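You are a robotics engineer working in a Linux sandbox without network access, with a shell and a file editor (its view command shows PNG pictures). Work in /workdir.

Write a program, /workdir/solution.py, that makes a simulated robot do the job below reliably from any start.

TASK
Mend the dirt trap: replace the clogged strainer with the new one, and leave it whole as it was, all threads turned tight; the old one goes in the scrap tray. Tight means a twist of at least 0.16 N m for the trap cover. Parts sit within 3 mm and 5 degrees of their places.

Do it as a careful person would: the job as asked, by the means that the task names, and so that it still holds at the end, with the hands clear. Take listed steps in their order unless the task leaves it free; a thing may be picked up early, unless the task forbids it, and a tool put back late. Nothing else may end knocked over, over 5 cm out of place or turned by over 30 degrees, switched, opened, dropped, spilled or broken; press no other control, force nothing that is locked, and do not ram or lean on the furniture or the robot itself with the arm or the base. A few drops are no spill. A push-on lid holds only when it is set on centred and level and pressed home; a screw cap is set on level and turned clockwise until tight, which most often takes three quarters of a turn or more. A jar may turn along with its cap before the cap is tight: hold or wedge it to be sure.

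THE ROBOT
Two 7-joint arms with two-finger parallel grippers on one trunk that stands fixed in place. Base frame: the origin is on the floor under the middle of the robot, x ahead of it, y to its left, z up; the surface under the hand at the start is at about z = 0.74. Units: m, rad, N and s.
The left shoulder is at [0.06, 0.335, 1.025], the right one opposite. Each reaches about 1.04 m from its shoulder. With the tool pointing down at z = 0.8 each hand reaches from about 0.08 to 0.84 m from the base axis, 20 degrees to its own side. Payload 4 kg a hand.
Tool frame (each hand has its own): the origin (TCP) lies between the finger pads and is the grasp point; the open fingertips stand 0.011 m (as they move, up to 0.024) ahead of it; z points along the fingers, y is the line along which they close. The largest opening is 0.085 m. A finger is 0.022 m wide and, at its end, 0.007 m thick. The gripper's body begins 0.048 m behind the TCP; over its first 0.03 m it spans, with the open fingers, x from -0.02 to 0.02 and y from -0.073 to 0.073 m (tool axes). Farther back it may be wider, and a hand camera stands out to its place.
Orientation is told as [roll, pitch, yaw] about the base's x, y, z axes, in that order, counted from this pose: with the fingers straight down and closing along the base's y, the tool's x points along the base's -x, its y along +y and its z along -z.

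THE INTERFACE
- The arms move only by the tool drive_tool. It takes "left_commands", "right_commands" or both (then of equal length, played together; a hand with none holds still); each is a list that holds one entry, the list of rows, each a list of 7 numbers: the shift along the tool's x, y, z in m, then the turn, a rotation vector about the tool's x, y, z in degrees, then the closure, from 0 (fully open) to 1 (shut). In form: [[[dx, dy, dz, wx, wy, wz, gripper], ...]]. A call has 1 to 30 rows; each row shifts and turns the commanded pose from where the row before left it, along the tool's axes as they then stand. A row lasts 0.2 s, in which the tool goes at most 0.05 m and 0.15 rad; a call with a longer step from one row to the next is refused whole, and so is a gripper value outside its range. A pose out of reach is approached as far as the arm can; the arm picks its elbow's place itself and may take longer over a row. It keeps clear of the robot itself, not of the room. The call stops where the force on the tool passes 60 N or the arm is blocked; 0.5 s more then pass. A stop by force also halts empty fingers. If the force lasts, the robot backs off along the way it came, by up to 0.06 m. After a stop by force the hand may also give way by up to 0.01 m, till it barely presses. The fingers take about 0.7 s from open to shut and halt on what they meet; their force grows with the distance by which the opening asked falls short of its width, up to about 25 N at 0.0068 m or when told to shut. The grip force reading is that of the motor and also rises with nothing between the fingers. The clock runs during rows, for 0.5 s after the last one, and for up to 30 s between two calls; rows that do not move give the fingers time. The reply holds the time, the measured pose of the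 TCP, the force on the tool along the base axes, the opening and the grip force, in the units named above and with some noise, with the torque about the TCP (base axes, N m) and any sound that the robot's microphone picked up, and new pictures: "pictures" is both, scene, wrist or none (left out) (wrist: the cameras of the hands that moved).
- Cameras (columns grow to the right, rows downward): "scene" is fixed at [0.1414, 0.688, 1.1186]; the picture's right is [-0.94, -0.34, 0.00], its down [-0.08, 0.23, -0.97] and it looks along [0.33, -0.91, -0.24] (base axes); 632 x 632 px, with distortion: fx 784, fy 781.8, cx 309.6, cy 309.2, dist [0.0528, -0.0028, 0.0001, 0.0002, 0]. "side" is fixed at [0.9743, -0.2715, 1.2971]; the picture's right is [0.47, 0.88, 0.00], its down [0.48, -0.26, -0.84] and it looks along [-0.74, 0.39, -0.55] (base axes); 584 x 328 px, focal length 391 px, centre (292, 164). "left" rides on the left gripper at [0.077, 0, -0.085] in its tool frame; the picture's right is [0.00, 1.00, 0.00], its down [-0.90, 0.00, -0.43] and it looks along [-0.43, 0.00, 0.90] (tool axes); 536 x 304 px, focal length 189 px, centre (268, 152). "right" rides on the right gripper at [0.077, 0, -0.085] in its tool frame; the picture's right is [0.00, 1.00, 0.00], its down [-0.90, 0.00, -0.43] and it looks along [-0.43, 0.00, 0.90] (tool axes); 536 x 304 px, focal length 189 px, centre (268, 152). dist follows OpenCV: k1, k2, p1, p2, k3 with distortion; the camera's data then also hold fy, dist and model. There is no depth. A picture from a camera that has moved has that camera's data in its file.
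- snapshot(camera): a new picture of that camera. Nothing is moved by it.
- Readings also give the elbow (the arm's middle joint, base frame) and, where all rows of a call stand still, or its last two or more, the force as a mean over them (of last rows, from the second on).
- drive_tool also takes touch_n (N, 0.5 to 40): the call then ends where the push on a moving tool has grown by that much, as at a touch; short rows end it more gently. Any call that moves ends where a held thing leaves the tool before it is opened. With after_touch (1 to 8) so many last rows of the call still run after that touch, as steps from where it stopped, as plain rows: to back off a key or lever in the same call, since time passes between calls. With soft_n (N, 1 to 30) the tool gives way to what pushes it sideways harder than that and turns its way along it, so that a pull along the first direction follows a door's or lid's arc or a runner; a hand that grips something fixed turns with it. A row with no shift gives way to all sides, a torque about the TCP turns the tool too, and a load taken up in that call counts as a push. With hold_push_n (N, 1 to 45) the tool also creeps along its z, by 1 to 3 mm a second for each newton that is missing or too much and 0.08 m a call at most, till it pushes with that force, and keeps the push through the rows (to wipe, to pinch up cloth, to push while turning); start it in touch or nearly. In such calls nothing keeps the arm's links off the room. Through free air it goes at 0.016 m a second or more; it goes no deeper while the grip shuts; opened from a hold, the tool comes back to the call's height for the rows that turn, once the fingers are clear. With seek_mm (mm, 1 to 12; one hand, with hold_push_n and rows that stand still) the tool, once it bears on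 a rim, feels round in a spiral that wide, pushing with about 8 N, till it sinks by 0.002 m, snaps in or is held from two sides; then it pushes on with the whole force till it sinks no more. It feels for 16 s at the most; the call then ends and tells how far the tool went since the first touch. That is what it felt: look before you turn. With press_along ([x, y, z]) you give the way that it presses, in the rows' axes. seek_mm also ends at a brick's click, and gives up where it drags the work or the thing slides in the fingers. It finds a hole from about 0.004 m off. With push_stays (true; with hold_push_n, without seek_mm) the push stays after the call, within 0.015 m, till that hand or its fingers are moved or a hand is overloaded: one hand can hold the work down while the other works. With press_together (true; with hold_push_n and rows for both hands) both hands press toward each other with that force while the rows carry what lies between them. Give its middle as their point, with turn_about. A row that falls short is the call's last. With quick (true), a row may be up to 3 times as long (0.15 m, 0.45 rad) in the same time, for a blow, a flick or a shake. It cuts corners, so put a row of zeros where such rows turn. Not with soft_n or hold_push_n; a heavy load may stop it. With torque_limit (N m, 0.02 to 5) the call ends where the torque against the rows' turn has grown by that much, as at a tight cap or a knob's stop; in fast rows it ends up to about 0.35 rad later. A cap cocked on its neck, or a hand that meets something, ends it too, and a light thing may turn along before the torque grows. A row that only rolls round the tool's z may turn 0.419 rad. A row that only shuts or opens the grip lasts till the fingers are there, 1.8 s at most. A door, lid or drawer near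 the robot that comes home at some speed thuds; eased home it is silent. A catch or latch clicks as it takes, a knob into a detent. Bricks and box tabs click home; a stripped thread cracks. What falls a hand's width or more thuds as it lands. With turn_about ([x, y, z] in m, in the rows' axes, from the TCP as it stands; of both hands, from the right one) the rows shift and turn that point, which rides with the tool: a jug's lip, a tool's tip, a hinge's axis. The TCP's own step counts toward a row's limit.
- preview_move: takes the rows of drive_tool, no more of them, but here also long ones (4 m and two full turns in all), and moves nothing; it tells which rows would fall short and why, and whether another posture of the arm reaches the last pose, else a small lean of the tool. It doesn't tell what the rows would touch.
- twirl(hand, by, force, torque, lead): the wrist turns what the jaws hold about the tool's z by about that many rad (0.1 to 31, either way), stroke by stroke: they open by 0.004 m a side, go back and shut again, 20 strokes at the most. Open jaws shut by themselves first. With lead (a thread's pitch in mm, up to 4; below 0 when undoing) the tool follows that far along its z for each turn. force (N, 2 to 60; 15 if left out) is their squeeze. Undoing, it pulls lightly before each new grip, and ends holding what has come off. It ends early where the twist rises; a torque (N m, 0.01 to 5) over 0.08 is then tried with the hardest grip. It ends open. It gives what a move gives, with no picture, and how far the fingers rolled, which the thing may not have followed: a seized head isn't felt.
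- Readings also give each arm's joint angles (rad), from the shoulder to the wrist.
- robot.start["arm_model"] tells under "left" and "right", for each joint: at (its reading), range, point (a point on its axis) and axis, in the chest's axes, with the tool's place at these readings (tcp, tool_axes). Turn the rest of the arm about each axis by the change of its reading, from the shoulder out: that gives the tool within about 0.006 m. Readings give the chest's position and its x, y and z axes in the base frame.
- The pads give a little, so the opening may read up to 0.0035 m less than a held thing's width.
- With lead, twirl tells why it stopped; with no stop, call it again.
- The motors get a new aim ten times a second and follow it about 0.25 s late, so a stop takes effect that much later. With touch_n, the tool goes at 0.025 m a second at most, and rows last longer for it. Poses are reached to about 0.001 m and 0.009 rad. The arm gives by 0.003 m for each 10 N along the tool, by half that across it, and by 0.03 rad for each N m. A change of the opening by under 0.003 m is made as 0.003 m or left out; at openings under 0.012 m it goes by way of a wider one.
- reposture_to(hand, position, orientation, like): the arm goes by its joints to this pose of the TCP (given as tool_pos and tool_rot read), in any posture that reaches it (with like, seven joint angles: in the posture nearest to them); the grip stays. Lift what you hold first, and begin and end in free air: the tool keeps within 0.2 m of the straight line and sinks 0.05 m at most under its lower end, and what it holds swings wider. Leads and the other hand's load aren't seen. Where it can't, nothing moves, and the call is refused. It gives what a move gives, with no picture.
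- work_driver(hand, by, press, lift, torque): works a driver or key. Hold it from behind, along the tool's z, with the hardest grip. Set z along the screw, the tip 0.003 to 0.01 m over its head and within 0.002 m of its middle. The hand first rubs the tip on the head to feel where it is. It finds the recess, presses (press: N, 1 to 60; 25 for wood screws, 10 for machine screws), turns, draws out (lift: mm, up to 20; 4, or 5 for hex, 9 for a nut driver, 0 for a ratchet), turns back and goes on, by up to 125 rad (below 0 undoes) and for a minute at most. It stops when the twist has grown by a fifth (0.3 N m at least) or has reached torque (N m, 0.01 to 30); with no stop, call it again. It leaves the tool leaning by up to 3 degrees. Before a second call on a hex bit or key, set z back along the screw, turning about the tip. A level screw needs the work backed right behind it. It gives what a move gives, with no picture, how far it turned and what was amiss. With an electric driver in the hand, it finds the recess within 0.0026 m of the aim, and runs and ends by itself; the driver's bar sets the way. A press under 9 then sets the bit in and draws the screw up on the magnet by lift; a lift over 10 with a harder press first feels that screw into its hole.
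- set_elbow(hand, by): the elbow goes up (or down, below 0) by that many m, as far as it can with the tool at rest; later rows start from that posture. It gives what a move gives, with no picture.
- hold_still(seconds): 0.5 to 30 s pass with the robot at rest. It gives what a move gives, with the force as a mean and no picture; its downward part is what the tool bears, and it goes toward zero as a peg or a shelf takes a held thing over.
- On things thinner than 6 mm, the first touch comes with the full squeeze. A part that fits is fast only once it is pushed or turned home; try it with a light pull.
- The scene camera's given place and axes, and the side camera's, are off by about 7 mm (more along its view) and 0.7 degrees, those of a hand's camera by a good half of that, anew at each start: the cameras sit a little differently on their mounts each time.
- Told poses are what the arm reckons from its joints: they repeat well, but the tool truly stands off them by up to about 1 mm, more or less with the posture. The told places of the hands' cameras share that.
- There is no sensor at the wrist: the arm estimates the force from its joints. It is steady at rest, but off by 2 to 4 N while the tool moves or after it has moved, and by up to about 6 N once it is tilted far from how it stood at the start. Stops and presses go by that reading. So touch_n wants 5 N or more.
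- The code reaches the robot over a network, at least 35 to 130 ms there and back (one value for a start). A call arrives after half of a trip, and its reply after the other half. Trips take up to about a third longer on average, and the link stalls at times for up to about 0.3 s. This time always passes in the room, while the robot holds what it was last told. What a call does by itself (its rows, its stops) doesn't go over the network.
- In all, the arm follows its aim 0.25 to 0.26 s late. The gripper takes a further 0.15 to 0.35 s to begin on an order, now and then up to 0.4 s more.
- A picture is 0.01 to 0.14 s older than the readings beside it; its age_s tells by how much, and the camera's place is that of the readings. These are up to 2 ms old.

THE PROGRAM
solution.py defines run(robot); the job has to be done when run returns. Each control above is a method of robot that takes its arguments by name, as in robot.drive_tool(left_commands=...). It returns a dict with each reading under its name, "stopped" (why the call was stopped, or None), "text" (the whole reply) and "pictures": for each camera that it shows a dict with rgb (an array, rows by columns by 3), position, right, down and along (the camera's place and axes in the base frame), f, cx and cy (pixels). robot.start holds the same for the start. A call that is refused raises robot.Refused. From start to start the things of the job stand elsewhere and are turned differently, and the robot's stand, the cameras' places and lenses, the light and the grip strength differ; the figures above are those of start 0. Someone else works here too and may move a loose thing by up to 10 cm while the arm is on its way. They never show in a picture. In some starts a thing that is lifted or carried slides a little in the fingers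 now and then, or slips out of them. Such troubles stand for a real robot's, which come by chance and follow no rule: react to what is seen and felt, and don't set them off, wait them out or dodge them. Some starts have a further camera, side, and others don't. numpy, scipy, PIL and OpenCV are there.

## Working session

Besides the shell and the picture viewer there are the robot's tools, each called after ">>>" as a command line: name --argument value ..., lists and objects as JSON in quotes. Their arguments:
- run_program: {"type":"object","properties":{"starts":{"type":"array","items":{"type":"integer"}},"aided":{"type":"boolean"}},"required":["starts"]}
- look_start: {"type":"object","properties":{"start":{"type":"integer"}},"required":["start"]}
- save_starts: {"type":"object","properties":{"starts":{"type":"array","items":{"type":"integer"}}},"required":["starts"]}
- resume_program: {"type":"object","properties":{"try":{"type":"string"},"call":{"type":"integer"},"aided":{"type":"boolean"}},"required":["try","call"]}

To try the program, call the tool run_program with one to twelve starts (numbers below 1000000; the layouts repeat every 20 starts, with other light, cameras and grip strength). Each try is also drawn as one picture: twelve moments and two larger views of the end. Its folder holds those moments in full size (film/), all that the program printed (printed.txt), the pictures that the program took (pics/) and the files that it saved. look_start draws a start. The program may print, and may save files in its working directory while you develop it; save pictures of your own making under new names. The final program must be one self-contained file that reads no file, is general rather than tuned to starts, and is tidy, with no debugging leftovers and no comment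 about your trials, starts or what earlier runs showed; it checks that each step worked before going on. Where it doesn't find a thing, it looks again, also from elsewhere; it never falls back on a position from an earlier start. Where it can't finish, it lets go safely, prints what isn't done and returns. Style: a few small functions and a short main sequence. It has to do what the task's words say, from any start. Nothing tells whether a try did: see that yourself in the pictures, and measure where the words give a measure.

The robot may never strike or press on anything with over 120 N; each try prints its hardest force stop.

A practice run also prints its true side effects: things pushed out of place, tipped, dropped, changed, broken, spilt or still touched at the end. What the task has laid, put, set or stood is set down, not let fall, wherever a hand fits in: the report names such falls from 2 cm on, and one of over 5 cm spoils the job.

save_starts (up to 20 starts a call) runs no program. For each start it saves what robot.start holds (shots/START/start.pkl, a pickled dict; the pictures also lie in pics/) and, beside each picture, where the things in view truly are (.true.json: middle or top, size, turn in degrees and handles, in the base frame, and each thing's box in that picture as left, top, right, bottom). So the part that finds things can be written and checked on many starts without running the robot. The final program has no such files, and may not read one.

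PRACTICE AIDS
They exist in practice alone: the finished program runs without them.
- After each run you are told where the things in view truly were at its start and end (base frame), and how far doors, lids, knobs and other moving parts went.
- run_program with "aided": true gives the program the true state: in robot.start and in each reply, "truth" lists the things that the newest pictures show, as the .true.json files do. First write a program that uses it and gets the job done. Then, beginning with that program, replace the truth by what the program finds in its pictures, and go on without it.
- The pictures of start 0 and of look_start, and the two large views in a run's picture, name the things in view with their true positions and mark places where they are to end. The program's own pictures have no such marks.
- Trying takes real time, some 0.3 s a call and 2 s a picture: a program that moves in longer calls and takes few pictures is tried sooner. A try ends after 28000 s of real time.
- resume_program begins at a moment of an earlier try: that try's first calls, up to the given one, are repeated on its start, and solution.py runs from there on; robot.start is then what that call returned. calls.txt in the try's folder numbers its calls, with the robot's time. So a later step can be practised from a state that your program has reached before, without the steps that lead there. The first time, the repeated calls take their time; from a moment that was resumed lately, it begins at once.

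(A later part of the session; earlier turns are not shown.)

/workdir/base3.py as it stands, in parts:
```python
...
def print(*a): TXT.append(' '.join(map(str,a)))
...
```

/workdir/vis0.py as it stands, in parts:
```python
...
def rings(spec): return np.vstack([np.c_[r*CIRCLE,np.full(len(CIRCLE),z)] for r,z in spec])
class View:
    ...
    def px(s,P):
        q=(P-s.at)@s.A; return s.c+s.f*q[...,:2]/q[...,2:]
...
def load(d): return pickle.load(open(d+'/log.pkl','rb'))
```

View /workdir/pics/b.png

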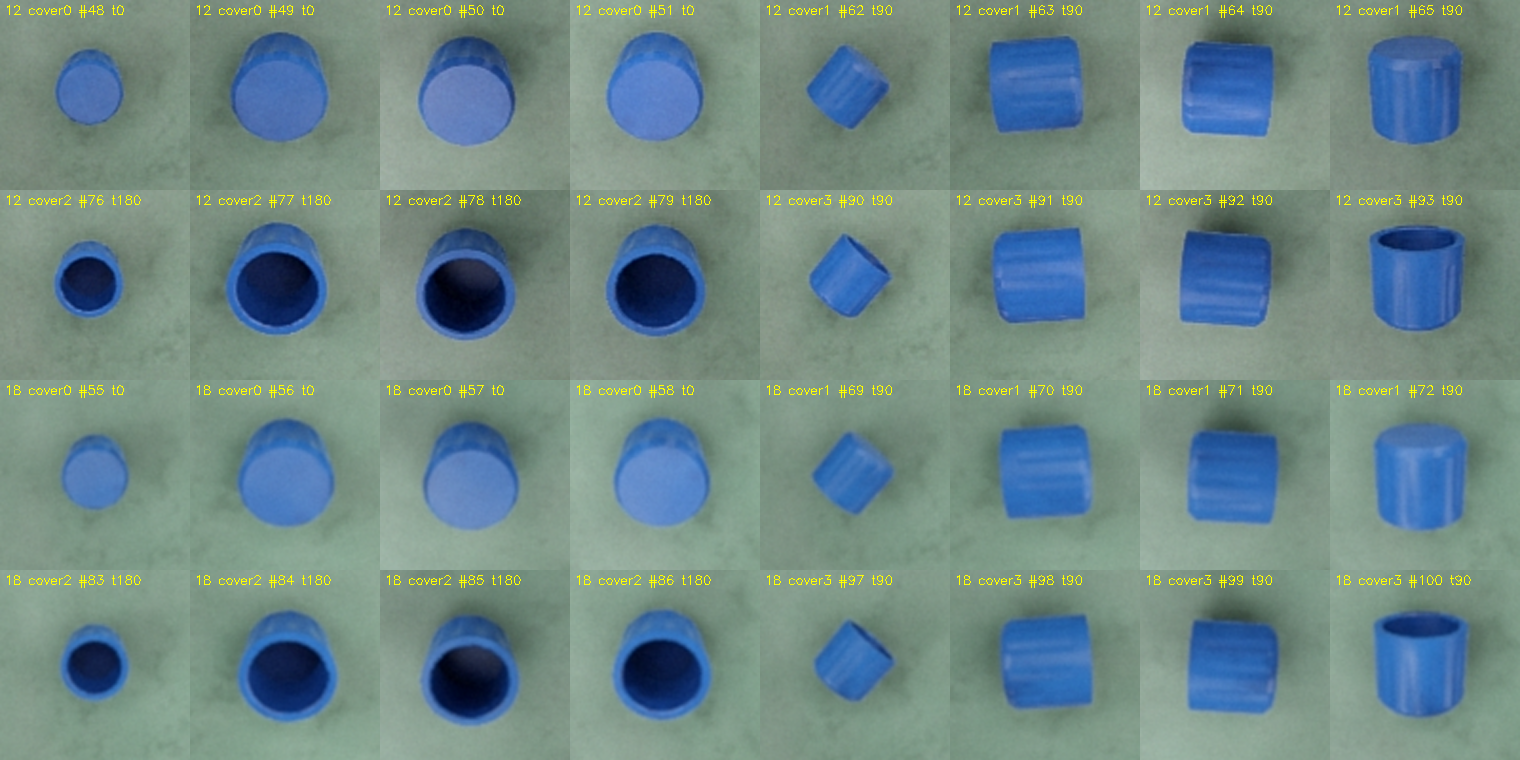

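View /workdir/pics/a.png

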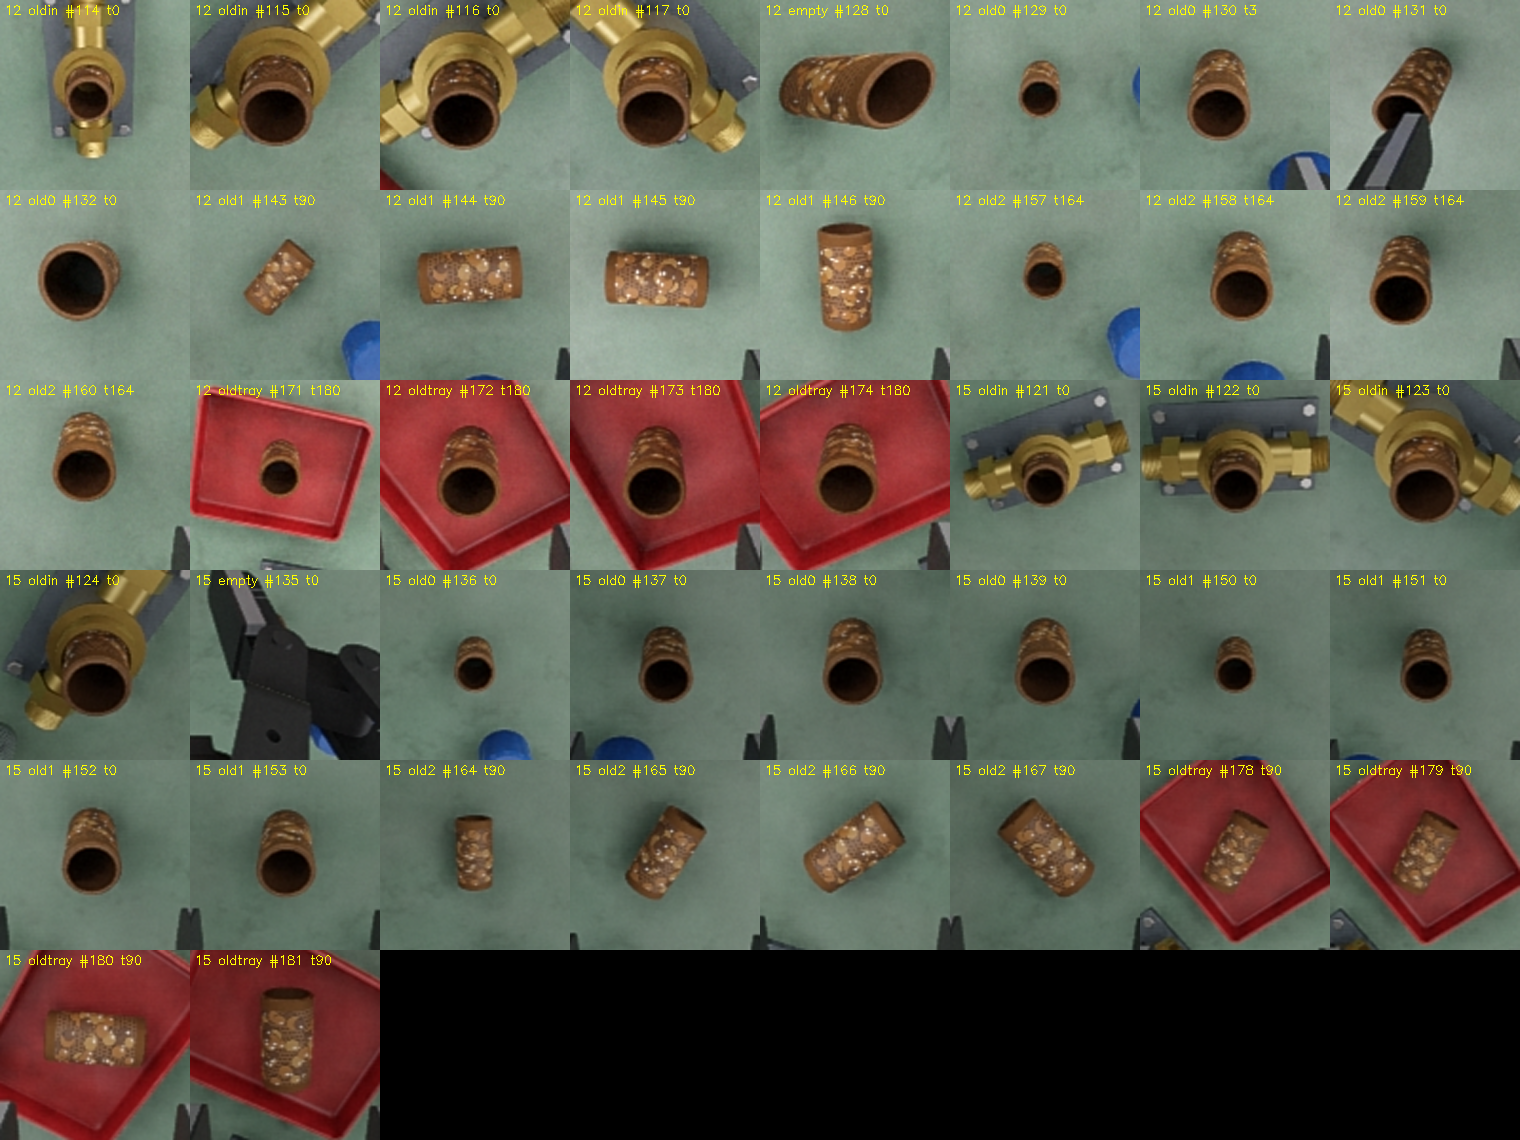

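```bash
cd /workdir && cat > col.py <<'E'
from vis0 import *
np.set_printoptions(linewidth=250,suppress=True)
def hsv(v): 
    h=cv2.cvtColor(cv2.GaussianBlur(v.rgb,(0,0),1)/255,cv2.COLOR_RGB2HSV); return h
def region(v,P):
    m=np.zeros(v.rgb.shape[:2],np.uint8); cv2.fillConvexPoly(m,cv2.convexHull(np.round(v.px(P)).astype(np.int32)),1); return m>0
rows={}
def add(k,d,H,m,ref):
    if m.sum()<30: return
    h=H[m].copy(); 
    if k in('tray','old','oldtray','oldrim','oldlying'): h[:,0]=(h[:,0]+180)%360-180
    h[:,2]/=ref
    rows.setdefault(k,[]).append(np.percentile(h,[5,50,95],axis=0).T.ravel())
for d in sorted(glob.glob('runs/006_*')+glob.glob('runs/012_*')+glob.glob('runs/013_*')+glob.glob('runs/015_*')):
    L=load(d); c=None
    for e in L:
        if e['cam'] not in('left','right') or e['tag'] in('start',''): continue
        v=View(e['pic']); H=hsv(v); T=e['truth']; tag=e['tag']
        g=(H[...,0]>80)&(H[...,0]<170)&(H[...,1]>0.08); ref=np.median(H[...,2][g])
        def cyl(n,r,h): return rings([(r,-h/2),(r,h/2)])+T[n]['centre']
        if tag=='calib' and c is None:
            c=np.array(T['trap cover']['centre'])
            m=region(v,rings([(0.19,0)])+[c[0]+0.01,c[1],0.74])&~region(v,cyl('new strainer',0.025,0.07))&~region(v,rings([(0.08,0),(0.04,0.1)])+[*c[:2],0.74])&~region(v,rings([(0.1,0),(0.1,0.03)])+T['trap scrap']['top']); m[175:]=0
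            add('bench',d,H,m,1)
            add('cover',d,H,region(v,cyl('trap cover',0.019,0.036)),ref)
            add('tray',d,H,region(v,rings([(0.045,0.01)])+T['trap scrap']['top'])&(H[...,1]>0.2)&~g,ref)
            add('brass',d,H,region(v,rings([(0.07,0)])+[*c[:2],0.765])&(H[...,0]<70)&(H[...,0]>15)&(H[...,1]>0.35),ref)
        if tag in('old0','old1','old2') : add('old',d,H,region(v,cyl('clogged strainer',0.01,0.046 if T['clogged strainer']['tilt']%180==0 else 0.01)),ref)
        if tag=='left clogged strainer': add('oldtray',d,H,region(v,cyl('clogged strainer',0.011,0.046)),ref)
        if tag in('fallen','new1','new3') and 60<T['new strainer']['tilt']<120 and T['new strainer']['centre'][2]>0.7: add('silver',d,H,region(v,cyl('new strainer',0.011,0.01)),ref)
        if tag=='over new strainer': add('bore',d,H,region(v,rings([(0.006,0.028)])+T['new strainer']['centre']),ref)
for k,r in rows.items():
    r=np.array(r); print(k,len(r)); print('   min',np.round(r.min(0),2)); print('   med',np.round(np.median(r,0),2)); print('   max',np.round(r.max(0),2))
E
python col.py
```

```text
bench 28
   min [ 99.75 104.3  110.59   0.09   0.12   0.14   0.42   0.46   0.51]
   med [131.86 136.41 139.89   0.12   0.15   0.18   0.5    0.54   0.6 ]
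   max [144.84 147.66 152.56   0.18   0.21   0.23   0.61   0.71   0.79]
cover 28
   min [ 45.12 215.34 216.46   0.29   0.41   0.6    0.61   1.12   1.13]
   med [216.38 218.34 219.95   0.45   0.53   0.69   0.9    1.19   1.2 ]
   max [219.76 221.51 224.08   0.56   0.6    0.76   1.09   1.28   1.3 ]
tray 28
   min [-3.76 -2.76 -2.01  0.33  0.4   0.46  0.62  1.04  1.12]
   med [-1.33 -0.61  0.28  0.46  0.5   0.69  0.93  1.18  1.23]
   max [1.1  2.06 2.59 0.63 0.66 0.88 1.16 1.23 1.29]
brass 28
   min [34.76 42.08 46.87  0.37  0.5   0.62  0.45  0.83  1.12]
   med [40.95 44.83 52.96  0.39  0.54  0.67  0.56  0.92  1.21]
   max [45.26 48.68 58.77  0.41  0.59  0.72  0.7   0.97  1.34]
oldtray 18
   min [-1.49 14.98 24.4   0.41  0.65  0.81  0.03  0.26  0.65]
   med [ 9.26 21.43 25.81  0.51  0.68  0.9   0.07  0.44  0.83]
   max [16.08 23.38 27.87  0.55  0.74  0.98  0.11  0.77  1.01]
bore 18
   min [60.96 80.54 86.74  0.01  0.07  0.14  0.06  0.12  0.15]
   med [115.49 129.38 144.99   0.12   0.21   0.32   0.13   0.16   0.23]
   max [140.71 151.59 197.63   0.22   0.37   0.42   0.19   0.25   1.06]
silver 43
   min [ 12.88 164.78 187.16   0.     0.01   0.04   0.51   0.78   0.99]
   med [148.37 214.32 235.64   0.01   0.03   0.1    0.78   0.94   1.27]
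   max [183.95 259.58 354.32   0.03   0.05   0.22   0.91   1.27   1.57]
old 48
   min [-137.5    22.67   27.1     0.05    0.42    0.5     0.02    0.17    0.62]
   med [20.95 27.76 34.63  0.35  0.57  0.81  0.07  0.54  0.83]
   max [ 28.76  31.41 134.42   0.57   0.72   0.94   0.84   1.03   1.27]
```

```bash
cd /workdir && python - <<'E'
import json,glob,numpy as np
for i in range(20):
    th={}; seen={}
    for f in glob.glob(f'shots/{i}/pics/*.true.json'):
        cam=f.split('_')[-1].split('.')[0]
        for t in json.load(open(f))['things']: th[t['name']]=t; seen.setdefault(t['name'],[]).append(cam[:2])
    P=[np.array(th[n].get('centre',th[n].get('top'))[:2]) for n in('trap cover','trap scrap','new strainer')]
    print(i,[p.tolist() for p in P],'L',[round(float(np.linalg.norm(p-[0.06,0.335])),2) for p in P],'R',[round(float(np.linalg.norm(p-[0.06,-0.335])),2) for p in P],[''.join(sorted(seen[n])) for n in('trap cover','new strainer')])
E
```

```text
0 [[0.42, 0.01], [0.575, 0.05], [0.516, -0.064]] L [0.48, 0.59, 0.61] R [0.5, 0.64, 0.53] ['leriscsi', 'leriscsi']
1 [[0.47, -0.09], [0.625, -0.05], [0.364, -0.17]] L [0.59, 0.68, 0.59] R [0.48, 0.63, 0.35] ['leriscsi', 'leriscsi']
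2 [[0.42, 0.01], [0.278, 0.023], [0.392, 0.099]] L [0.48, 0.38, 0.41] R [0.5, 0.42, 0.55] ['leriscsi', 'leriscsi']
3 [[0.52, -0.09], [0.675, -0.05], [0.389, -0.03]] L [0.63, 0.73, 0.49] R [0.52, 0.68, 0.45] ['leriscsi', 'leriscsi']
4 [[0.573, -0.05], [0.654, 0.088], [0.708, -0.052]] L [0.64, 0.64, 0.75] R [0.59, 0.73, 0.71] ['leriscsi', 'leriscsi']
5 [[0.42, 0.01], [0.338, 0.139], [0.28, -0.041]] L [0.48, 0.34, 0.44] R [0.5, 0.55, 0.37] ['leriscsi', 'leriscsi']
6 [[0.52, 0.01], [0.675, 0.05], [0.549, 0.092]] L [0.56, 0.68, 0.55] R [0.58, 0.73, 0.65] ['leriscsi', 'leriscsi']
7 [[0.57, -0.09], [0.725, -0.05], [0.501, -0.007]] L [0.66, 0.77, 0.56] R [0.57, 0.72, 0.55] ['leriscsi', 'leriscsi']
8 [[0.57, -0.14], [0.725, -0.1], [0.477, -0.106]] L [0.7, 0.79, 0.61] R [0.55, 0.71, 0.48] ['leriscsi', 'leriscsi']
9 [[0.42, 0.06], [0.404, 0.188], [0.274, 0.109]] L [0.45, 0.37, 0.31] R [0.53, 0.63, 0.49] ['leriscsi', 'leriscsi']
10 [[0.573, -0.05], [0.654, 0.088], [0.638, -0.118]] L [0.64, 0.64, 0.73] R [0.59, 0.73, 0.62] ['leriscsi', 'leriscsi']
11 [[0.42, 0.01], [0.575, 0.05], [0.285, -0.024]] L [0.48, 0.59, 0.42] R [0.5, 0.64, 0.38] ['leriscsi', 'leriscsi']
12 [[0.42, 0.01], [0.575, 0.05], [0.372, 0.182]] L [0.48, 0.59, 0.35] R [0.5, 0.64, 0.6] ['leriscsi', 'leriscsi']
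13 [[0.47, -0.14], [0.625, -0.1], [0.324, -0.012]] L [0.63, 0.71, 0.44] R [0.45, 0.61, 0.42] ['leriscsi', 'leriscsi']
14 [[0.52, -0.04], [0.675, 0.0], [0.412, 0.055]] L [0.59, 0.7, 0.45] R [0.55, 0.7, 0.53] ['leriscsi', 'leriscsi']
15 [[0.47, -0.09], [0.625, -0.05], [0.35, -0.077]] L [0.59, 0.68, 0.5] R [0.48, 0.63, 0.39] ['leriscsi', 'leriscsi']
16 [[0.47, -0.09], [0.625, -0.05], [0.459, -0.198]] L [0.59, 0.68, 0.67] R [0.48, 0.63, 0.42] ['leriscsi', 'leriscsi']
17 [[0.47, 0.01], [0.625, 0.05], [0.303, -0.017]] L [0.52, 0.63, 0.43] R [0.54, 0.68, 0.4] ['leriscsi', 'leriscsi']
18 [[0.47, -0.04], [0.625, 0.0], [0.398, 0.111]] L [0.56, 0.66, 0.41] R [0.51, 0.66, 0.56] ['leriscsi', 'leriscsi']
19 [[0.42, 0.01], [0.408, 0.137], [0.235, 0.049]] L [0.48, 0.4, 0.34] R [0.5, 0.59, 0.42] ['leriscsi', 'leriscsi']
```

```bash
cd /workdir && cat > sight1.py <<'E'
from collections import namedtuple

import cv2
import numpy as np
from scipy.ndimage import distance_transform_edt, map_coordinates
from scipy.optimize import least_squares
from scipy.spatial.transform import Rotation

BENCH = 0.74
CIRCLE = np.array([[np.cos(a), np.sin(a)] for a in np.radians(range(0, 360, 5))])


def rings(*sizes):
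    return np.vstack([np.c_[radius * CIRCLE, np.full(len(CIRCLE), z)] for radius, z in sizes])


Part = namedtuple("Part", "name colour radius height depth seat body")
TUBE = rings((0.015, -0.028), (0.015, 0.028))
BORE = rings((0.0122, 0.0273))
COVER = Part("cover", "blue", 0.025, 0.044, 0.023, BENCH + 0.056,
             rings((0.0246, -0.022), (0.0246, 0.019), (0.0216, 0.022)))
OLD = Part("clogged strainer", "brown", 0.015, 0.056, 0.009, BENCH + 0.030, TUBE)
NEW = OLD._replace(name="new strainer", colour="silver")
SHUT = BENCH + 0.050
Sighting = namedtuple("Sighting", "misfit xy foot axis hollow")


def outlines(mask):
    return cv2.findContours(mask.astype(np.uint8), cv2.RETR_CCOMP, cv2.CHAIN_APPROX_NONE)[0]


def filled(mask):
    hull = np.zeros(mask.shape, np.uint8)
    if mask.any():
        cv2.fillConvexPoly(hull, cv2.convexHull(max(outlines(mask), key=cv2.contourArea)), 1)
    return hull > 0


class View:
    def __init__(self, picture, mount):
        self.picture = picture
        self.remount(mount)
        rgb = cv2.GaussianBlur(picture["rgb"].astype(np.float32), (0, 0), 0.6)
        hue, sat, val = cv2.split(cv2.cvtColor(rgb, cv2.COLOR_RGB2HSV))
        green = (hue > 70) & (hue < 185) & (sat > 0.06)
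        val /= np.median(val[green])
        green &= (sat > 0.45 * np.median(sat[green])) & (val > 0.5)
        bench = filled(green)
        self.masks = {name: mask & bench for name, mask in dict(
            green=green, dark=val < 0.4,
            blue=(abs(hue - 220) < 25) & (sat > 0.28),
            red=(abs(hue - 178) > 170) & (sat > 0.25) & (val > 0.4),
            brown=(abs(hue - 23) < 12) & (sat > 0.25),
            silver=~green & (sat < 0.2) & (val > 0.65)).items()}

    def remount(self, mount):
        axes = np.array([self.picture[name] for name in ("right", "down", "along")]).T
        self.eye = self.picture["position"] + axes @ mount[:3]
        self.axes = axes @ Rotation.from_rotvec(mount[3:6]).as_matrix()
        self.centre = np.array([self.picture["cx"], self.picture["cy"]])
        return self

    def pixels(self, points):
        seen = (points - self.eye) @ self.axes
        return self.centre + self.picture["f"] * seen[..., :2] / np.maximum(seen[..., 2:], 1e-3)

    def ground(self, pixel, z):
        ray = self.axes @ np.r_[(pixel - self.centre) / self.picture["f"], 1]
        return (self.eye + ray * (z - self.eye[2]) / ray[2])[:2]

    def sample(self, mask, points):
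        return map_coordinates(mask, self.pixels(points).T[::-1], order=0)

    def blobs(self, colour):
        mask = cv2.morphologyEx(self.masks[colour].astype(np.uint8), cv2.MORPH_OPEN, np.ones((3, 3)))
        return [c[:, 0] for c in outlines(mask) if cv2.contourArea(c, True) < -40]


def extent(pixels):
    return (pixels @ CIRCLE.T).max(axis=0)
E
cat > t3.py <<'E'
from sight1 import *
import glob,pickle
import vis0,t1
np.set_printoptions(linewidth=250,suppress=True)
def calib(views,xy):
    body=COVER.body+[0,0,SHUT+0.022]
    seen=[extent(min(v.blobs('blue'),key=lambda b:np.linalg.norm(b.mean(0)-v.pixels(np.r_[xy,0.812]))-0.2*len(b))) for v in views]
    def res(x):
        r=[extent(v.remount(x).pixels(body+[*x[6:8],0]))+x[8]-h for v,h in zip(views,seen)]
        return np.r_[np.concatenate(r)/0.4,x[:6]/[.003,.003,.006,.006,.006,.006]]
    s=least_squares(res,np.r_[np.zeros(6),xy,0],loss='soft_l1',x_scale=[1e-3]*8+[1])
    return s.x,np.abs(s.fun[:-6]).mean()*0.4
if __name__=='__main__':
  spec=[(0.0246,-0.044),(0.0246,-0.003),(0.0216,0)]
  for d in sorted(glob.glob('runs/012_*')+glob.glob('runs/015_*')):
    L=vis0.load(d); E=[e for e in L if e['tag']=='calib']
    if len(E)>4: E=[E[i] for i in (0,1,5,6)]
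    tc=np.array(E[0]['truth']['trap cover']['centre'][:2])
    x,r=calib([View(e['pic'],np.zeros(6)) for e in E],tc)
    x2,r2=t1.ba([vis0.View(e['pic']) for e in E],tc,spec)
    print(d[-11:],np.round(x[:3]*1e3,1),np.round(np.degrees(x[3:6]),2),'err',np.round((x[6:8]-tc)*1e3,2),'dil %.2f r %.2f'%(x[8],r),'| edge',np.round(x2[:3]*1e3,1),np.round(np.degrees(x2[3:6]),2),np.round((x2[6:8]-tc)*1e3,2))
E
python t3.py
```

```text
/012_start1 [-2.2  1.5  1.9] [-0.01  0.36  0.14] err [ 0.26 -0.85] dil 0.21 r 0.40 | edge [-2.   0.8  1.9] [-0.23  0.3   0.36] [ 0.44 -0.86]
012_start12 [ 2.7  3.3 -1.8] [-0.09  0.19  0.04] err [ 0.92 -0.14] dil 0.28 r 0.47 | edge [ 2.8  3.3 -1. ] [-0.1   0.12  0.06] [ 1.05 -0.2 ]
012_start13 [ 5.1  0.3 -1.6] [0.23 0.57 0.14] err [1.12 1.39] dil 0.33 r 0.42 | edge [ 5.  -0.4 -1.4] [0.02 0.6  0.05] [1.27 1.3 ]
012_start14 [ 0.7  0.7 -1.6] [0.34 0.52 0.15] err [0.01 1.75] dil 0.22 r 0.39 | edge [ 0.6  0.5 -1.3] [0.32 0.59 0.24] [0.17 1.77]
012_start15 [ -0.6   2.8 -11.8] [-0.06  0.25  0.07] err [ 0.43 -1.15] dil 0.39 r 0.45 | edge [ -0.3   2.6 -10.5] [-0.1   0.15  0.14] [ 0.61 -1.19]
012_start16 [-1.7 -0.6 -6.5] [ 0.16  0.37 -0.  ] err [-0.63  1.32] dil -0.03 r 0.42 | edge [-1.2 -0.7 -5.8] [0.16 0.27 0.05] [-0.4   1.23]
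012_start17 [ 4.6 -2.5  1.3] [ 0.32  0.07 -0.04] err [-1.06  1.16] dil 0.19 r 0.45 | edge [ 4.4 -2.2  2.2] [ 0.37  0.13 -0.09] [-0.96  1.06]
012_start18 [ 0.5  1.  -6.8] [-0.33  0.08 -0.11] err [-1.49  0.61] dil 0.62 r 0.47 | edge [ 0.7  0.8 -5.6] [-0.39  0.02 -0.13] [-1.32  0.73]
012_start19 [-0.7  0.6 -2.2] [0.21 0.53 0.27] err [0.04 1.01] dil 0.34 r 0.51 | edge [-0.3  1.4 -0.6] [0.43 0.44 0.17] [0.23 0.91]
/012_start2 [ 4.6  2.4 -3.1] [-0.2   0.58  0.08] err [0.73 1.1 ] dil 0.08 r 0.54 | edge [ 4.7  2.6 -2.4] [-0.17  0.53  0.22] [0.75 0.95]
012_start20 [ -1.8  -1.2 -10.6] [0.16 0.03 0.04] err [-1.16  1.1 ] dil 0.30 r 0.47 | edge [-2.1 -1.  -9.7] [ 0.19  0.14 -0.  ] [-1.1   1.01]
012_start21 [-0.5  1.5 -2.9] [0.29 0.28 0.08] err [0.89 0.56] dil 0.15 r 0.43 | edge [-0.4  1.5 -2.4] [0.31 0.28 0.12] [1.06 0.53]
015_start12 [ 3.1  2.9 -1.5] [-0.18  0.05 -0.05] err [1.03 0.09] dil 0.14 r 0.41 | edge [ 3.1  2.8 -0.8] [-0.26  0.02  0.09] [1.07 0.01]
015_start13 [ 4.9 -0.2 -1.7] [0.16 0.67 0.1 ] err [1.36 1.3 ] dil 0.27 r 0.41 | edge [ 4.8 -0.5 -0.8] [0.05 0.68 0.07] [1.45 1.22]
015_start15 [ -1.2   1.8 -11.5] [-0.33  0.41  0.17] err [ 0.78 -1.25] dil 0.26 r 0.45 | edge [ -1.    1.3 -10.5] [-0.46  0.37  0.26] [ 0.97 -1.27]
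015_start18 [ 0.1  0.7 -4.4] [ 0.23 -0.08 -0.09] err [ 1.87 -0.26] dil 0.37 r 0.53 | edge [ 0.   0.9 -3.7] [ 0.28 -0.05 -0.13] [ 1.97 -0.41]
```

```bash
cd /workdir && cat >> sight1.py <<'E'


def match(view, blob, shape, z, axis=None):
    def misfit(x):
        body = shape if axis is None else Rotation.from_euler("yz", [np.pi / 2, x[3]]).apply(shape)
        return np.r_[extent(view.pixels(body + [x[0], x[1], z])) + x[2] - seen, 3 * x[2]]

    seen = extent(blob)
    start = np.r_[view.ground(blob.mean(axis=0), z + shape[:, 2].mean()), 0, axis or 0]
    size = np.ptp(blob, axis=0).mean()
    if abs(misfit(start).mean()) > 0.15 * size:
        return np.inf, start[:2], axis
    best = least_squares(misfit, start, x_scale=[1e-3, 1e-3, 1, 0.05], max_nfev=20)
    return best.fun.std() / (0.5 + 0.01 * size), best.x[:2], None if axis is None else best.x[3]


def sightings(view, part, trap):
    found = []
    colour, shape = ("blue", part.body) if part is COVER else ("dark", BORE)
    for blob in view.blobs(colour):
        for foot in (BENCH, part.seat):
            misfit, xy, _ = match(view, blob, shape, foot + part.height / 2)
            if misfit == np.inf or (foot > BENCH) != (np.linalg.norm(xy - trap) < 0.012):
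                continue
            top = np.r_[xy, foot + part.height]
            hollow = view.sample(view.masks["dark"], top + rings((0.008, 0))).mean() > 0.3
            brown = view.sample(view.masks["brown"], top + rings((0.0138, 0))).mean() > 0.5
            if part is COVER or brown == (part is OLD):
                found.append(Sighting(misfit, xy, foot, None, hollow))
    for blob in view.blobs(part.colour):
        for axis in np.radians(range(0, 180, 45)):
            misfit, xy, axis = match(view, blob, part.body, BENCH + part.radius, axis)
            found.append(Sighting(misfit, xy, BENCH, axis, False))
    return sorted(found, key=lambda s: s.misfit)
E
cat > t4.py <<'E'
import sys,glob,pickle,time,importlib
from sight1 import *
from t3 import calib
import vis0
np.set_printoptions(linewidth=250,suppress=True)
NAMES={'cover':'trap cover','clogged strainer':'clogged strainer','new strainer':'new strainer'}
out=[]
for d in sorted(glob.glob('runs/012_*')+glob.glob('runs/015_*')+glob.glob('runs/013_*')+glob.glob('runs/011_*')):
    L=vis0.load(d); E=[e for e in L if e['tag']=='calib']
    tc=np.array(L[3]['truth']['trap cover']['centre'][:2])
    if len(E)>4: E=[E[i] for i in (0,1,5,6)]
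    x=calib([View(e['pic'],np.zeros(6)) for e in E],tc)[0] if E else np.r_[np.zeros(6),tc]
    for k,e in enumerate(L):
        if e['cam'] not in('left','right') or e['tag']=='start' or e.get('n')==0: continue
        v=View(e['pic'],x[:6])
        for part in (COVER,OLD,NEW):
            t0=time.time(); S=sightings(v,part,x[6:8]); dt=time.time()-t0
            t=e['truth'].get(NAMES[part.name])
            if t is None: t=dict(centre=[*tc,0.798],tilt=0,foot_top_z=[0,0])
            c=np.array(t['centre']); u=v.pixels(c+[0,0,0.02])
            rest=min(abs(t['foot_top_z'][0]-z) for z in(0.738,0.744,part.seat))<0.0035
            vis=rest and 40<u[0]<496 and 30<u[1]<165
            out.append(dict(d=d,k=k,tag=e['tag'],part=part.name,vis=vis,rest=rest,tilt=t['tilt'],u=u,dt=dt,S=[(s.misfit,(s.xy-c[:2]-(x[6:8]-tc))*1e3,s.foot,s.axis,s.hollow) for s in S if s.misfit<3]))
pickle.dump(out,open('t4.pkl','wb'))
E
cat > t5.py <<'E'
import pickle,numpy as np,sys
np.set_printoptions(linewidth=250,suppress=True,precision=2)
O=pickle.load(open('t4.pkl','rb')); TH=float(sys.argv[1])
print('time',np.percentile([o['dt'] for o in O],[50,90,100]))
for part in('cover','clogged strainer','new strainer'):
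  for lying in(False,True):
    A=[o for o in O if o['part']==part and o['vis'] and (45<o['tilt']<135)==lying]
    good=[o for o in A if o['S'] and o['S'][0][0]<TH and np.linalg.norm(o['S'][0][1])<8 and (o['S'][0][3] is not None)==lying]
    print(part,'lying' if lying else 'standing',len(good),'of',len(A),'misfit',np.percentile([o['S'][0][0] for o in good],[50,90,99]),'err',np.percentile([np.linalg.norm(o['S'][0][1]) for o in good],[50,90,100]))
    for o in A:
        if not any(o is g for g in good): print('     miss',o['d'][5:],o['k'],o['tag'],o['u'].round(),[(round(s[0],2),s[1].round(),s[3] is not None) for s in o['S'][:2]])
  if part=='cover': print('hollow wrong',[(o['d'],o['k']) for o in O if o['part']==part and o['vis'] and o['S'] and o['S'][0][0]<TH and o['S'][0][4]!=(o['tilt']>135)])
  for o in O:
    if o['part']==part and o['S'] and o['S'][0][0]<TH and (np.linalg.norm(o['S'][0][1])>8 or (o['S'][0][3] is not None)!=(45<o['tilt']<135)): print('     FALSE',o['d'][5:],o['k'],o['tag'],o['rest'],round(o['S'][0][0],2),o['S'][0][1].round(),o['S'][0][2:])
E
time python t4.py && python t5.py 1.0 | cut -c1-170 > t5.txt; grep -v "^  " t5.txt; grep -c miss t5.txt; grep -c FALSE t5.txt
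```

```text
time [0.02 0.04 0.13]
cover standing 218 of 219 misfit [0.28 0.36 0.61] err [0.89 1.62 4.28]
cover lying 5 of 5 misfit [0.66 0.68 0.69] err [1.75 2.47 2.8 ]
hollow wrong [('runs/015_start12', 21), ('runs/015_start12', 22), ('runs/015_start18', 21), ('runs/015_start18', 22)]
clogged strainer standing 151 of 187 misfit [0.36 0.53 0.64] err [1.33 3.93 7.2 ]
clogged strainer lying 8 of 10 misfit [0.56 0.89 0.89] err [2.21 2.42 2.49]
new strainer standing 143 of 156 misfit [0.44 0.61 0.74] err [1.06 2.19 4.33]
52
23
real	1m6.196s
user	1m5.083s
sys	0m1.750s
Traceback (most recent call last):
  File "/workdir/t5.py", line 9, in <module>
    print(part,'lying' if lying else 'standing',len(good),'of',len(A),'misfit',np.percentile([o['S'][0][0] for o in good],[50,90,99]),'err',np.percentile([np.linalg.norm(o['S'][0][1]) for o in good],[50,90,100]))
                                                                               ~~~~~~~~~~~~~^^^^^^^^^^^^^^^^^^^^^^^^^^^^^^^^^^^^^^^^^
IndexError: index -1 is out of bounds for axis 0 with size 0
```

```bash
cd /workdir && sed -i "s/rest=min(abs(t\['foot_top_z'\]\[0\]-z) for z in(0.738,0.744,part.seat))<0.0035/rest=min(abs(t['foot_top_z'][0]-z) for z in(0.738,0.744,part.seat))<0.0035 or (t['tilt']==90 and abs(c[2]-part.radius-0.742)<0.004)/" t4.py && sed -i "s/np.percentile(\[o\['S'\]\[0\]\[0\] for o in good\]/np.percentile([o['S'][0][0] for o in good] or [0]/; s/np.percentile(\[np.linalg.norm(o\['S'\]\[0\]\[1\]) for o in good\]/np.percentile([np.linalg.norm(o['S'][0][1]) for o in good] or [0]/" t5.py && cat t5.txt | head -90
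cat > masks.py <<'E'
import sys,vis0
from sight1 import *
# usage: masks.py cols scale x0 y0 x1 y1 run:k ...
COL=dict(green=(0,120,0),silver=(255,255,255),blue=(255,80,0),red=(0,0,255),brown=(0,140,255),dark=(200,0,200))
cols=int(sys.argv[1]); s=float(sys.argv[2]); x0,y0,x1,y1=map(int,sys.argv[3:7]); ims=[]; C={}
for a in sys.argv[7:]:
    d,k=a.split(':'); C.setdefault(d,None); C[d]=C[d] or vis0.load('runs/'+d); e=C[d][int(k)]; v=View(e['pic'],np.zeros(6)); m=np.zeros_like(e['pic']['rgb'])
    for n,c in COL.items(): m[v.masks[n]]=c
    im=np.hstack([e['pic']['rgb'][y0:y1,x0:x1,::-1],m[y0:y1,x0:x1]]); im=cv2.resize(im,None,fx=s,fy=s,interpolation=cv2.INTER_NEAREST); cv2.putText(im,a,(4,14),0,0.45,(0,255,255),1); ims.append(im)
while len(ims)%cols: ims.append(np.zeros_like(ims[0]))
cv2.imwrite('pics/a.png',np.vstack([np.hstack(ims[k:k+cols]) for k in range(0,len(ims),cols)]))
E
```

```text
time [0.02 0.04 0.13]
cover standing 218 of 219 misfit [0.28 0.36 0.61] err [0.89 1.62 4.28]
     miss 015_start13 54 old2 [417.  34.] [(np.float64(1.16), array([-0., -1.]), False), (np.float64(1.31), array([3., 0.]), True)]
cover lying 5 of 5 misfit [0.66 0.68 0.69] err [1.75 2.47 2.8 ]
hollow wrong [('runs/015_start12', 21), ('runs/015_start12', 22), ('runs/015_start18', 21), ('runs/015_start18', 22)]
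     FALSE 011_start1 36 lost True 0.28 [  3. -17.] (0.74, None, np.False_)
     FALSE 011_start11 37 near trap cover True 0.43 [6. 6.] (0.74, None, np.False_)
     FALSE 012_start15 30 near new strainer True 0.75 [-0.  5.] (0.74, np.float64(1.6690435082429766), False)
     FALSE 012_start17 25 left clogged strainer True 0.68 [ 7. -0.] (0.74, np.float64(-0.368232857879876), False)
     FALSE 013_start16 5  False 0.97 [-0. -9.] (0.796, None, np.False_)
     FALSE 015_start13 45  True 0.91 [ 4. -0.] (0.74, np.float64(0.7947153814675804), False)
     FALSE 015_start13 57 oldtray True 0.82 [11.  8.] (0.74, np.float64(-0.47382149177879995), False)
     FALSE 015_start13 58 oldtray True 0.92 [11.  8.] (0.74, np.float64(-0.4753272470401481), False)
     FALSE 015_start15 77 new2 True 0.95 [3. 3.] (0.74, np.float64(0.28189536838182505), False)
     FALSE 015_start15 79  True 0.85 [2. 2.] (0.74, np.float64(0.2810816986006358), False)
clogged strainer standing 151 of 187 misfit [0.36 0.53 0.64] err [1.33 3.93 7.2 ]
     miss 011_start1 12 lifted trap cover [269. 161.] []
     miss 011_start11 12 lifted trap cover [269. 160.] []
     miss 011_start11 34 low new strainer [60. 76.] [(np.float64(1.39), array([12., 17.]), True), (np.float64(1.4), array([12., 17.]), True)]
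     miss 012_start1 12 lifted trap cover [269. 162.] []
     miss 012_start12 12 lifted trap cover [263. 160.] []
     miss 012_start13 12 lifted trap cover [257. 165.] []
     miss 012_start15 12 lifted trap cover [268. 159.] []
     miss 012_start17 34 low new strainer [59. 73.] [(np.float64(1.41), array([13., 17.]), True), (np.float64(1.41), array([13., 17.]), True)]
     miss 012_start17 48 low trap cover [60. 70.] [(np.float64(1.34), array([13., 17.]), True), (np.float64(1.34), array([13., 17.]), True)]
     miss 012_start18 12 lifted trap cover [268. 163.] []
     miss 012_start19 12 lifted trap cover [268. 165.] []
     miss 012_start2 12 lifted trap cover [261. 160.] []
     miss 012_start2 25 left clogged strainer [263. 147.] []
     miss 012_start2 26 over new strainer [403. 130.] []
     miss 012_start2 27 near new strainer [430. 143.] []
     miss 012_start2 28 near new strainer [452. 153.] []
     miss 012_start2 29 near new strainer [461. 157.] []
     miss 012_start2 32 lifted new strainer [409. 132.] []
     miss 012_start20 12 lifted trap cover [272. 164.] []
     miss 012_start21 12 lifted trap cover [266. 164.] []
     miss 015_start12 9 cover0 [124. 126.] [(np.float64(0.37), array([-0., 26.]), False), (np.float64(0.54), array([ 1., -1.]), False)]
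     miss 015_start12 15 cover1 [120. 123.] [(np.float64(0.29), array([ 1., 26.]), False), (np.float64(0.46), array([ 2., -0.]), False)]
     miss 015_start12 21 cover2 [120. 122.] [(np.float64(0.36), array([ 1., 26.]), False), (np.float64(0.58), array([ 1., -0.]), False)]
     miss 015_start12 27 cover3 [114. 122.] [(np.float64(0.4), array([ 1., 27.]), False), (np.float64(0.58), array([ 1., -0.]), False)]
     miss 015_start13 20  [40. 80.] [(np.float64(1.59), array([-9., 34.]), False), (np.float64(2.19), array([-14.,  58.]), True)]
     miss 015_start18 9 cover0 [129. 129.] [(np.float64(0.28), array([-3., 26.]), False)]
     miss 015_start18 15 cover1 [128. 126.] [(np.float64(0.29), array([-3., 27.]), False), (np.float64(2.98), array([-4., 47.]), True)]
     miss 015_start18 21 cover2 [128. 130.] [(np.float64(0.35), array([-2., 27.]), False)]
     miss 015_start18 27 cover3 [122. 141.] [(np.float64(0.32), array([-5., 30.]), False), (np.float64(2.98), array([-9., 52.]), True)]
     miss 015_start18 39 empty [452.  75.] [(np.float64(1.51), array([-11., -12.]), True), (np.float64(1.51), array([-11., -12.]), True)]
     miss 015_start18 40 old0 [269. 127.] []
     miss 015_start18 41 old0 [266. 155.] []
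     miss 015_start18 42 old0 [270. 153.] []
     miss 015_start18 43 old0 [269. 155.] []
     miss 015_start18 52 old2 [267. 126.] []
     miss 015_start18 53 old2 [267. 155.] []
clogged strainer lying 8 of 10 misfit [0.56 0.89 0.89] err [2.21 2.42 2.49]
     miss 015_start18 46 old1 [268. 124.] [(np.float64(1.03), array([1., 1.]), True), (np.float64(1.03), array([1., 1.]), True)]
     miss 015_start18 47 old1 [267. 149.] [(np.float64(1.03), array([ 0., -0.]), True), (np.float64(1.03), array([ 0., -0.]), True)]
     FALSE 015_start12 9 cover0 True 0.37 [-0. 26.] (0.74, None, np.True_)
     FALSE 015_start12 15 cover1 True 0.29 [ 1. 26.] (0.74, None, np.True_)
     FALSE 015_start12 21 cover2 True 0.36 [ 1. 26.] (0.74, None, np.True_)
     FALSE 015_start12 27 cover3 True 0.4 [ 1. 27.] (0.74, None, np.True_)
     FALSE 015_start13 11 cover0 True 0.68 [11. 62.] (0.74, None, np.True_)
     FALSE 015_start13 17 cover1 True 0.66 [12. 58.] (0.74, None, np.True_)
     FALSE 015_start13 23 cover2 True 0.65 [13. 61.] (0.74, None, np.True_)
     FALSE 015_start13 29 cover3 True 0.64 [12. 60.] (0.74, None, np.True_)
     FALSE 015_start15 64 new0 True 0.92 [8. 3.] (0.74, np.float64(0.45689284013112175), False)
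     FALSE 015_start18 9 cover0 True 0.28 [-3. 26.] (0.74, None, np.True_)
     FALSE 015_start18 15 cover1 True 0.29 [-3. 27.] (0.74, None, np.True_)
     FALSE 015_start18 21 cover2 True 0.35 [-2. 27.] (0.74, None, np.True_)
     FALSE 015_start18 27 cover3 True 0.32 [-5. 30.] (0.74, None, np.True_)
new strainer standing 143 of 156 misfit [0.44 0.61 0.74] err [1.06 2.19 4.33]
     miss 011_start11 45 carried trap cover [270. 162.] []
     miss 012_start1 43 carried trap cover [268. 163.] []
     miss 012_start12 43 carried trap cover [265. 160.] [(np.float64(2.79), array([-105.,   10.]), True), (np.float64(2.79), array([-105.,   10.]), True)]
     miss 012_start15 36 over trap cover [146.  30.] []
     miss 012_start15 43 carried trap cover [266. 160.] []
     miss 012_start17 8 calib [463.  96.] [(np.float64(2.38), array([331., 213.]), True), (np.float64(2.38), array([331., 213.]), True)]
     miss 012_start17 13 carried trap cover [406. 139.] [(np.float64(1.52), array([-1., -1.]), False)]
     miss 012_start17 15 left trap cover [407. 139.] [(np.float64(1.49), array([-1., -1.]), False)]
     miss 012_start18 43 carried trap cover [267. 163.] []
     miss 012_start19 8 calib [445. 141.] [(np.float64(2.74), array([350., 135.]), True), (np.float64(2.74), array([350., 135.]), True)]
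     miss 012_start19 43 carried trap cover [269. 161.] [(np.float64(2.96), array([-115.,    9.]), True), (np.float64(2.96), array([-115.,    9.]), True)]
     miss 012_start2 43 carried trap cover [262. 160.] [(np.float64(2.26), array([-101.,   10.]), True), (np.float64(2.26), array([-101.,   10.]), True)]
     miss 012_start20 43 carried trap cover [269. 162.] [(np.float64(2.96), array([  7., 162.]), False)]
```

```bash
cd /workdir && python masks.py 2 1.5 130 40 400 230 012_start2:25 015_start18:41 015_start18:47 015_start12:21 015_start18:68 013_start13:6 013_start16:7 015_start15:77; cp pics/a.png pics/b.png; python masks.py 1 1.4 0 0 536 230 012_start17:13 012_start15:30 012_start17:34 013_start18:5
```

```text
(no output)
```

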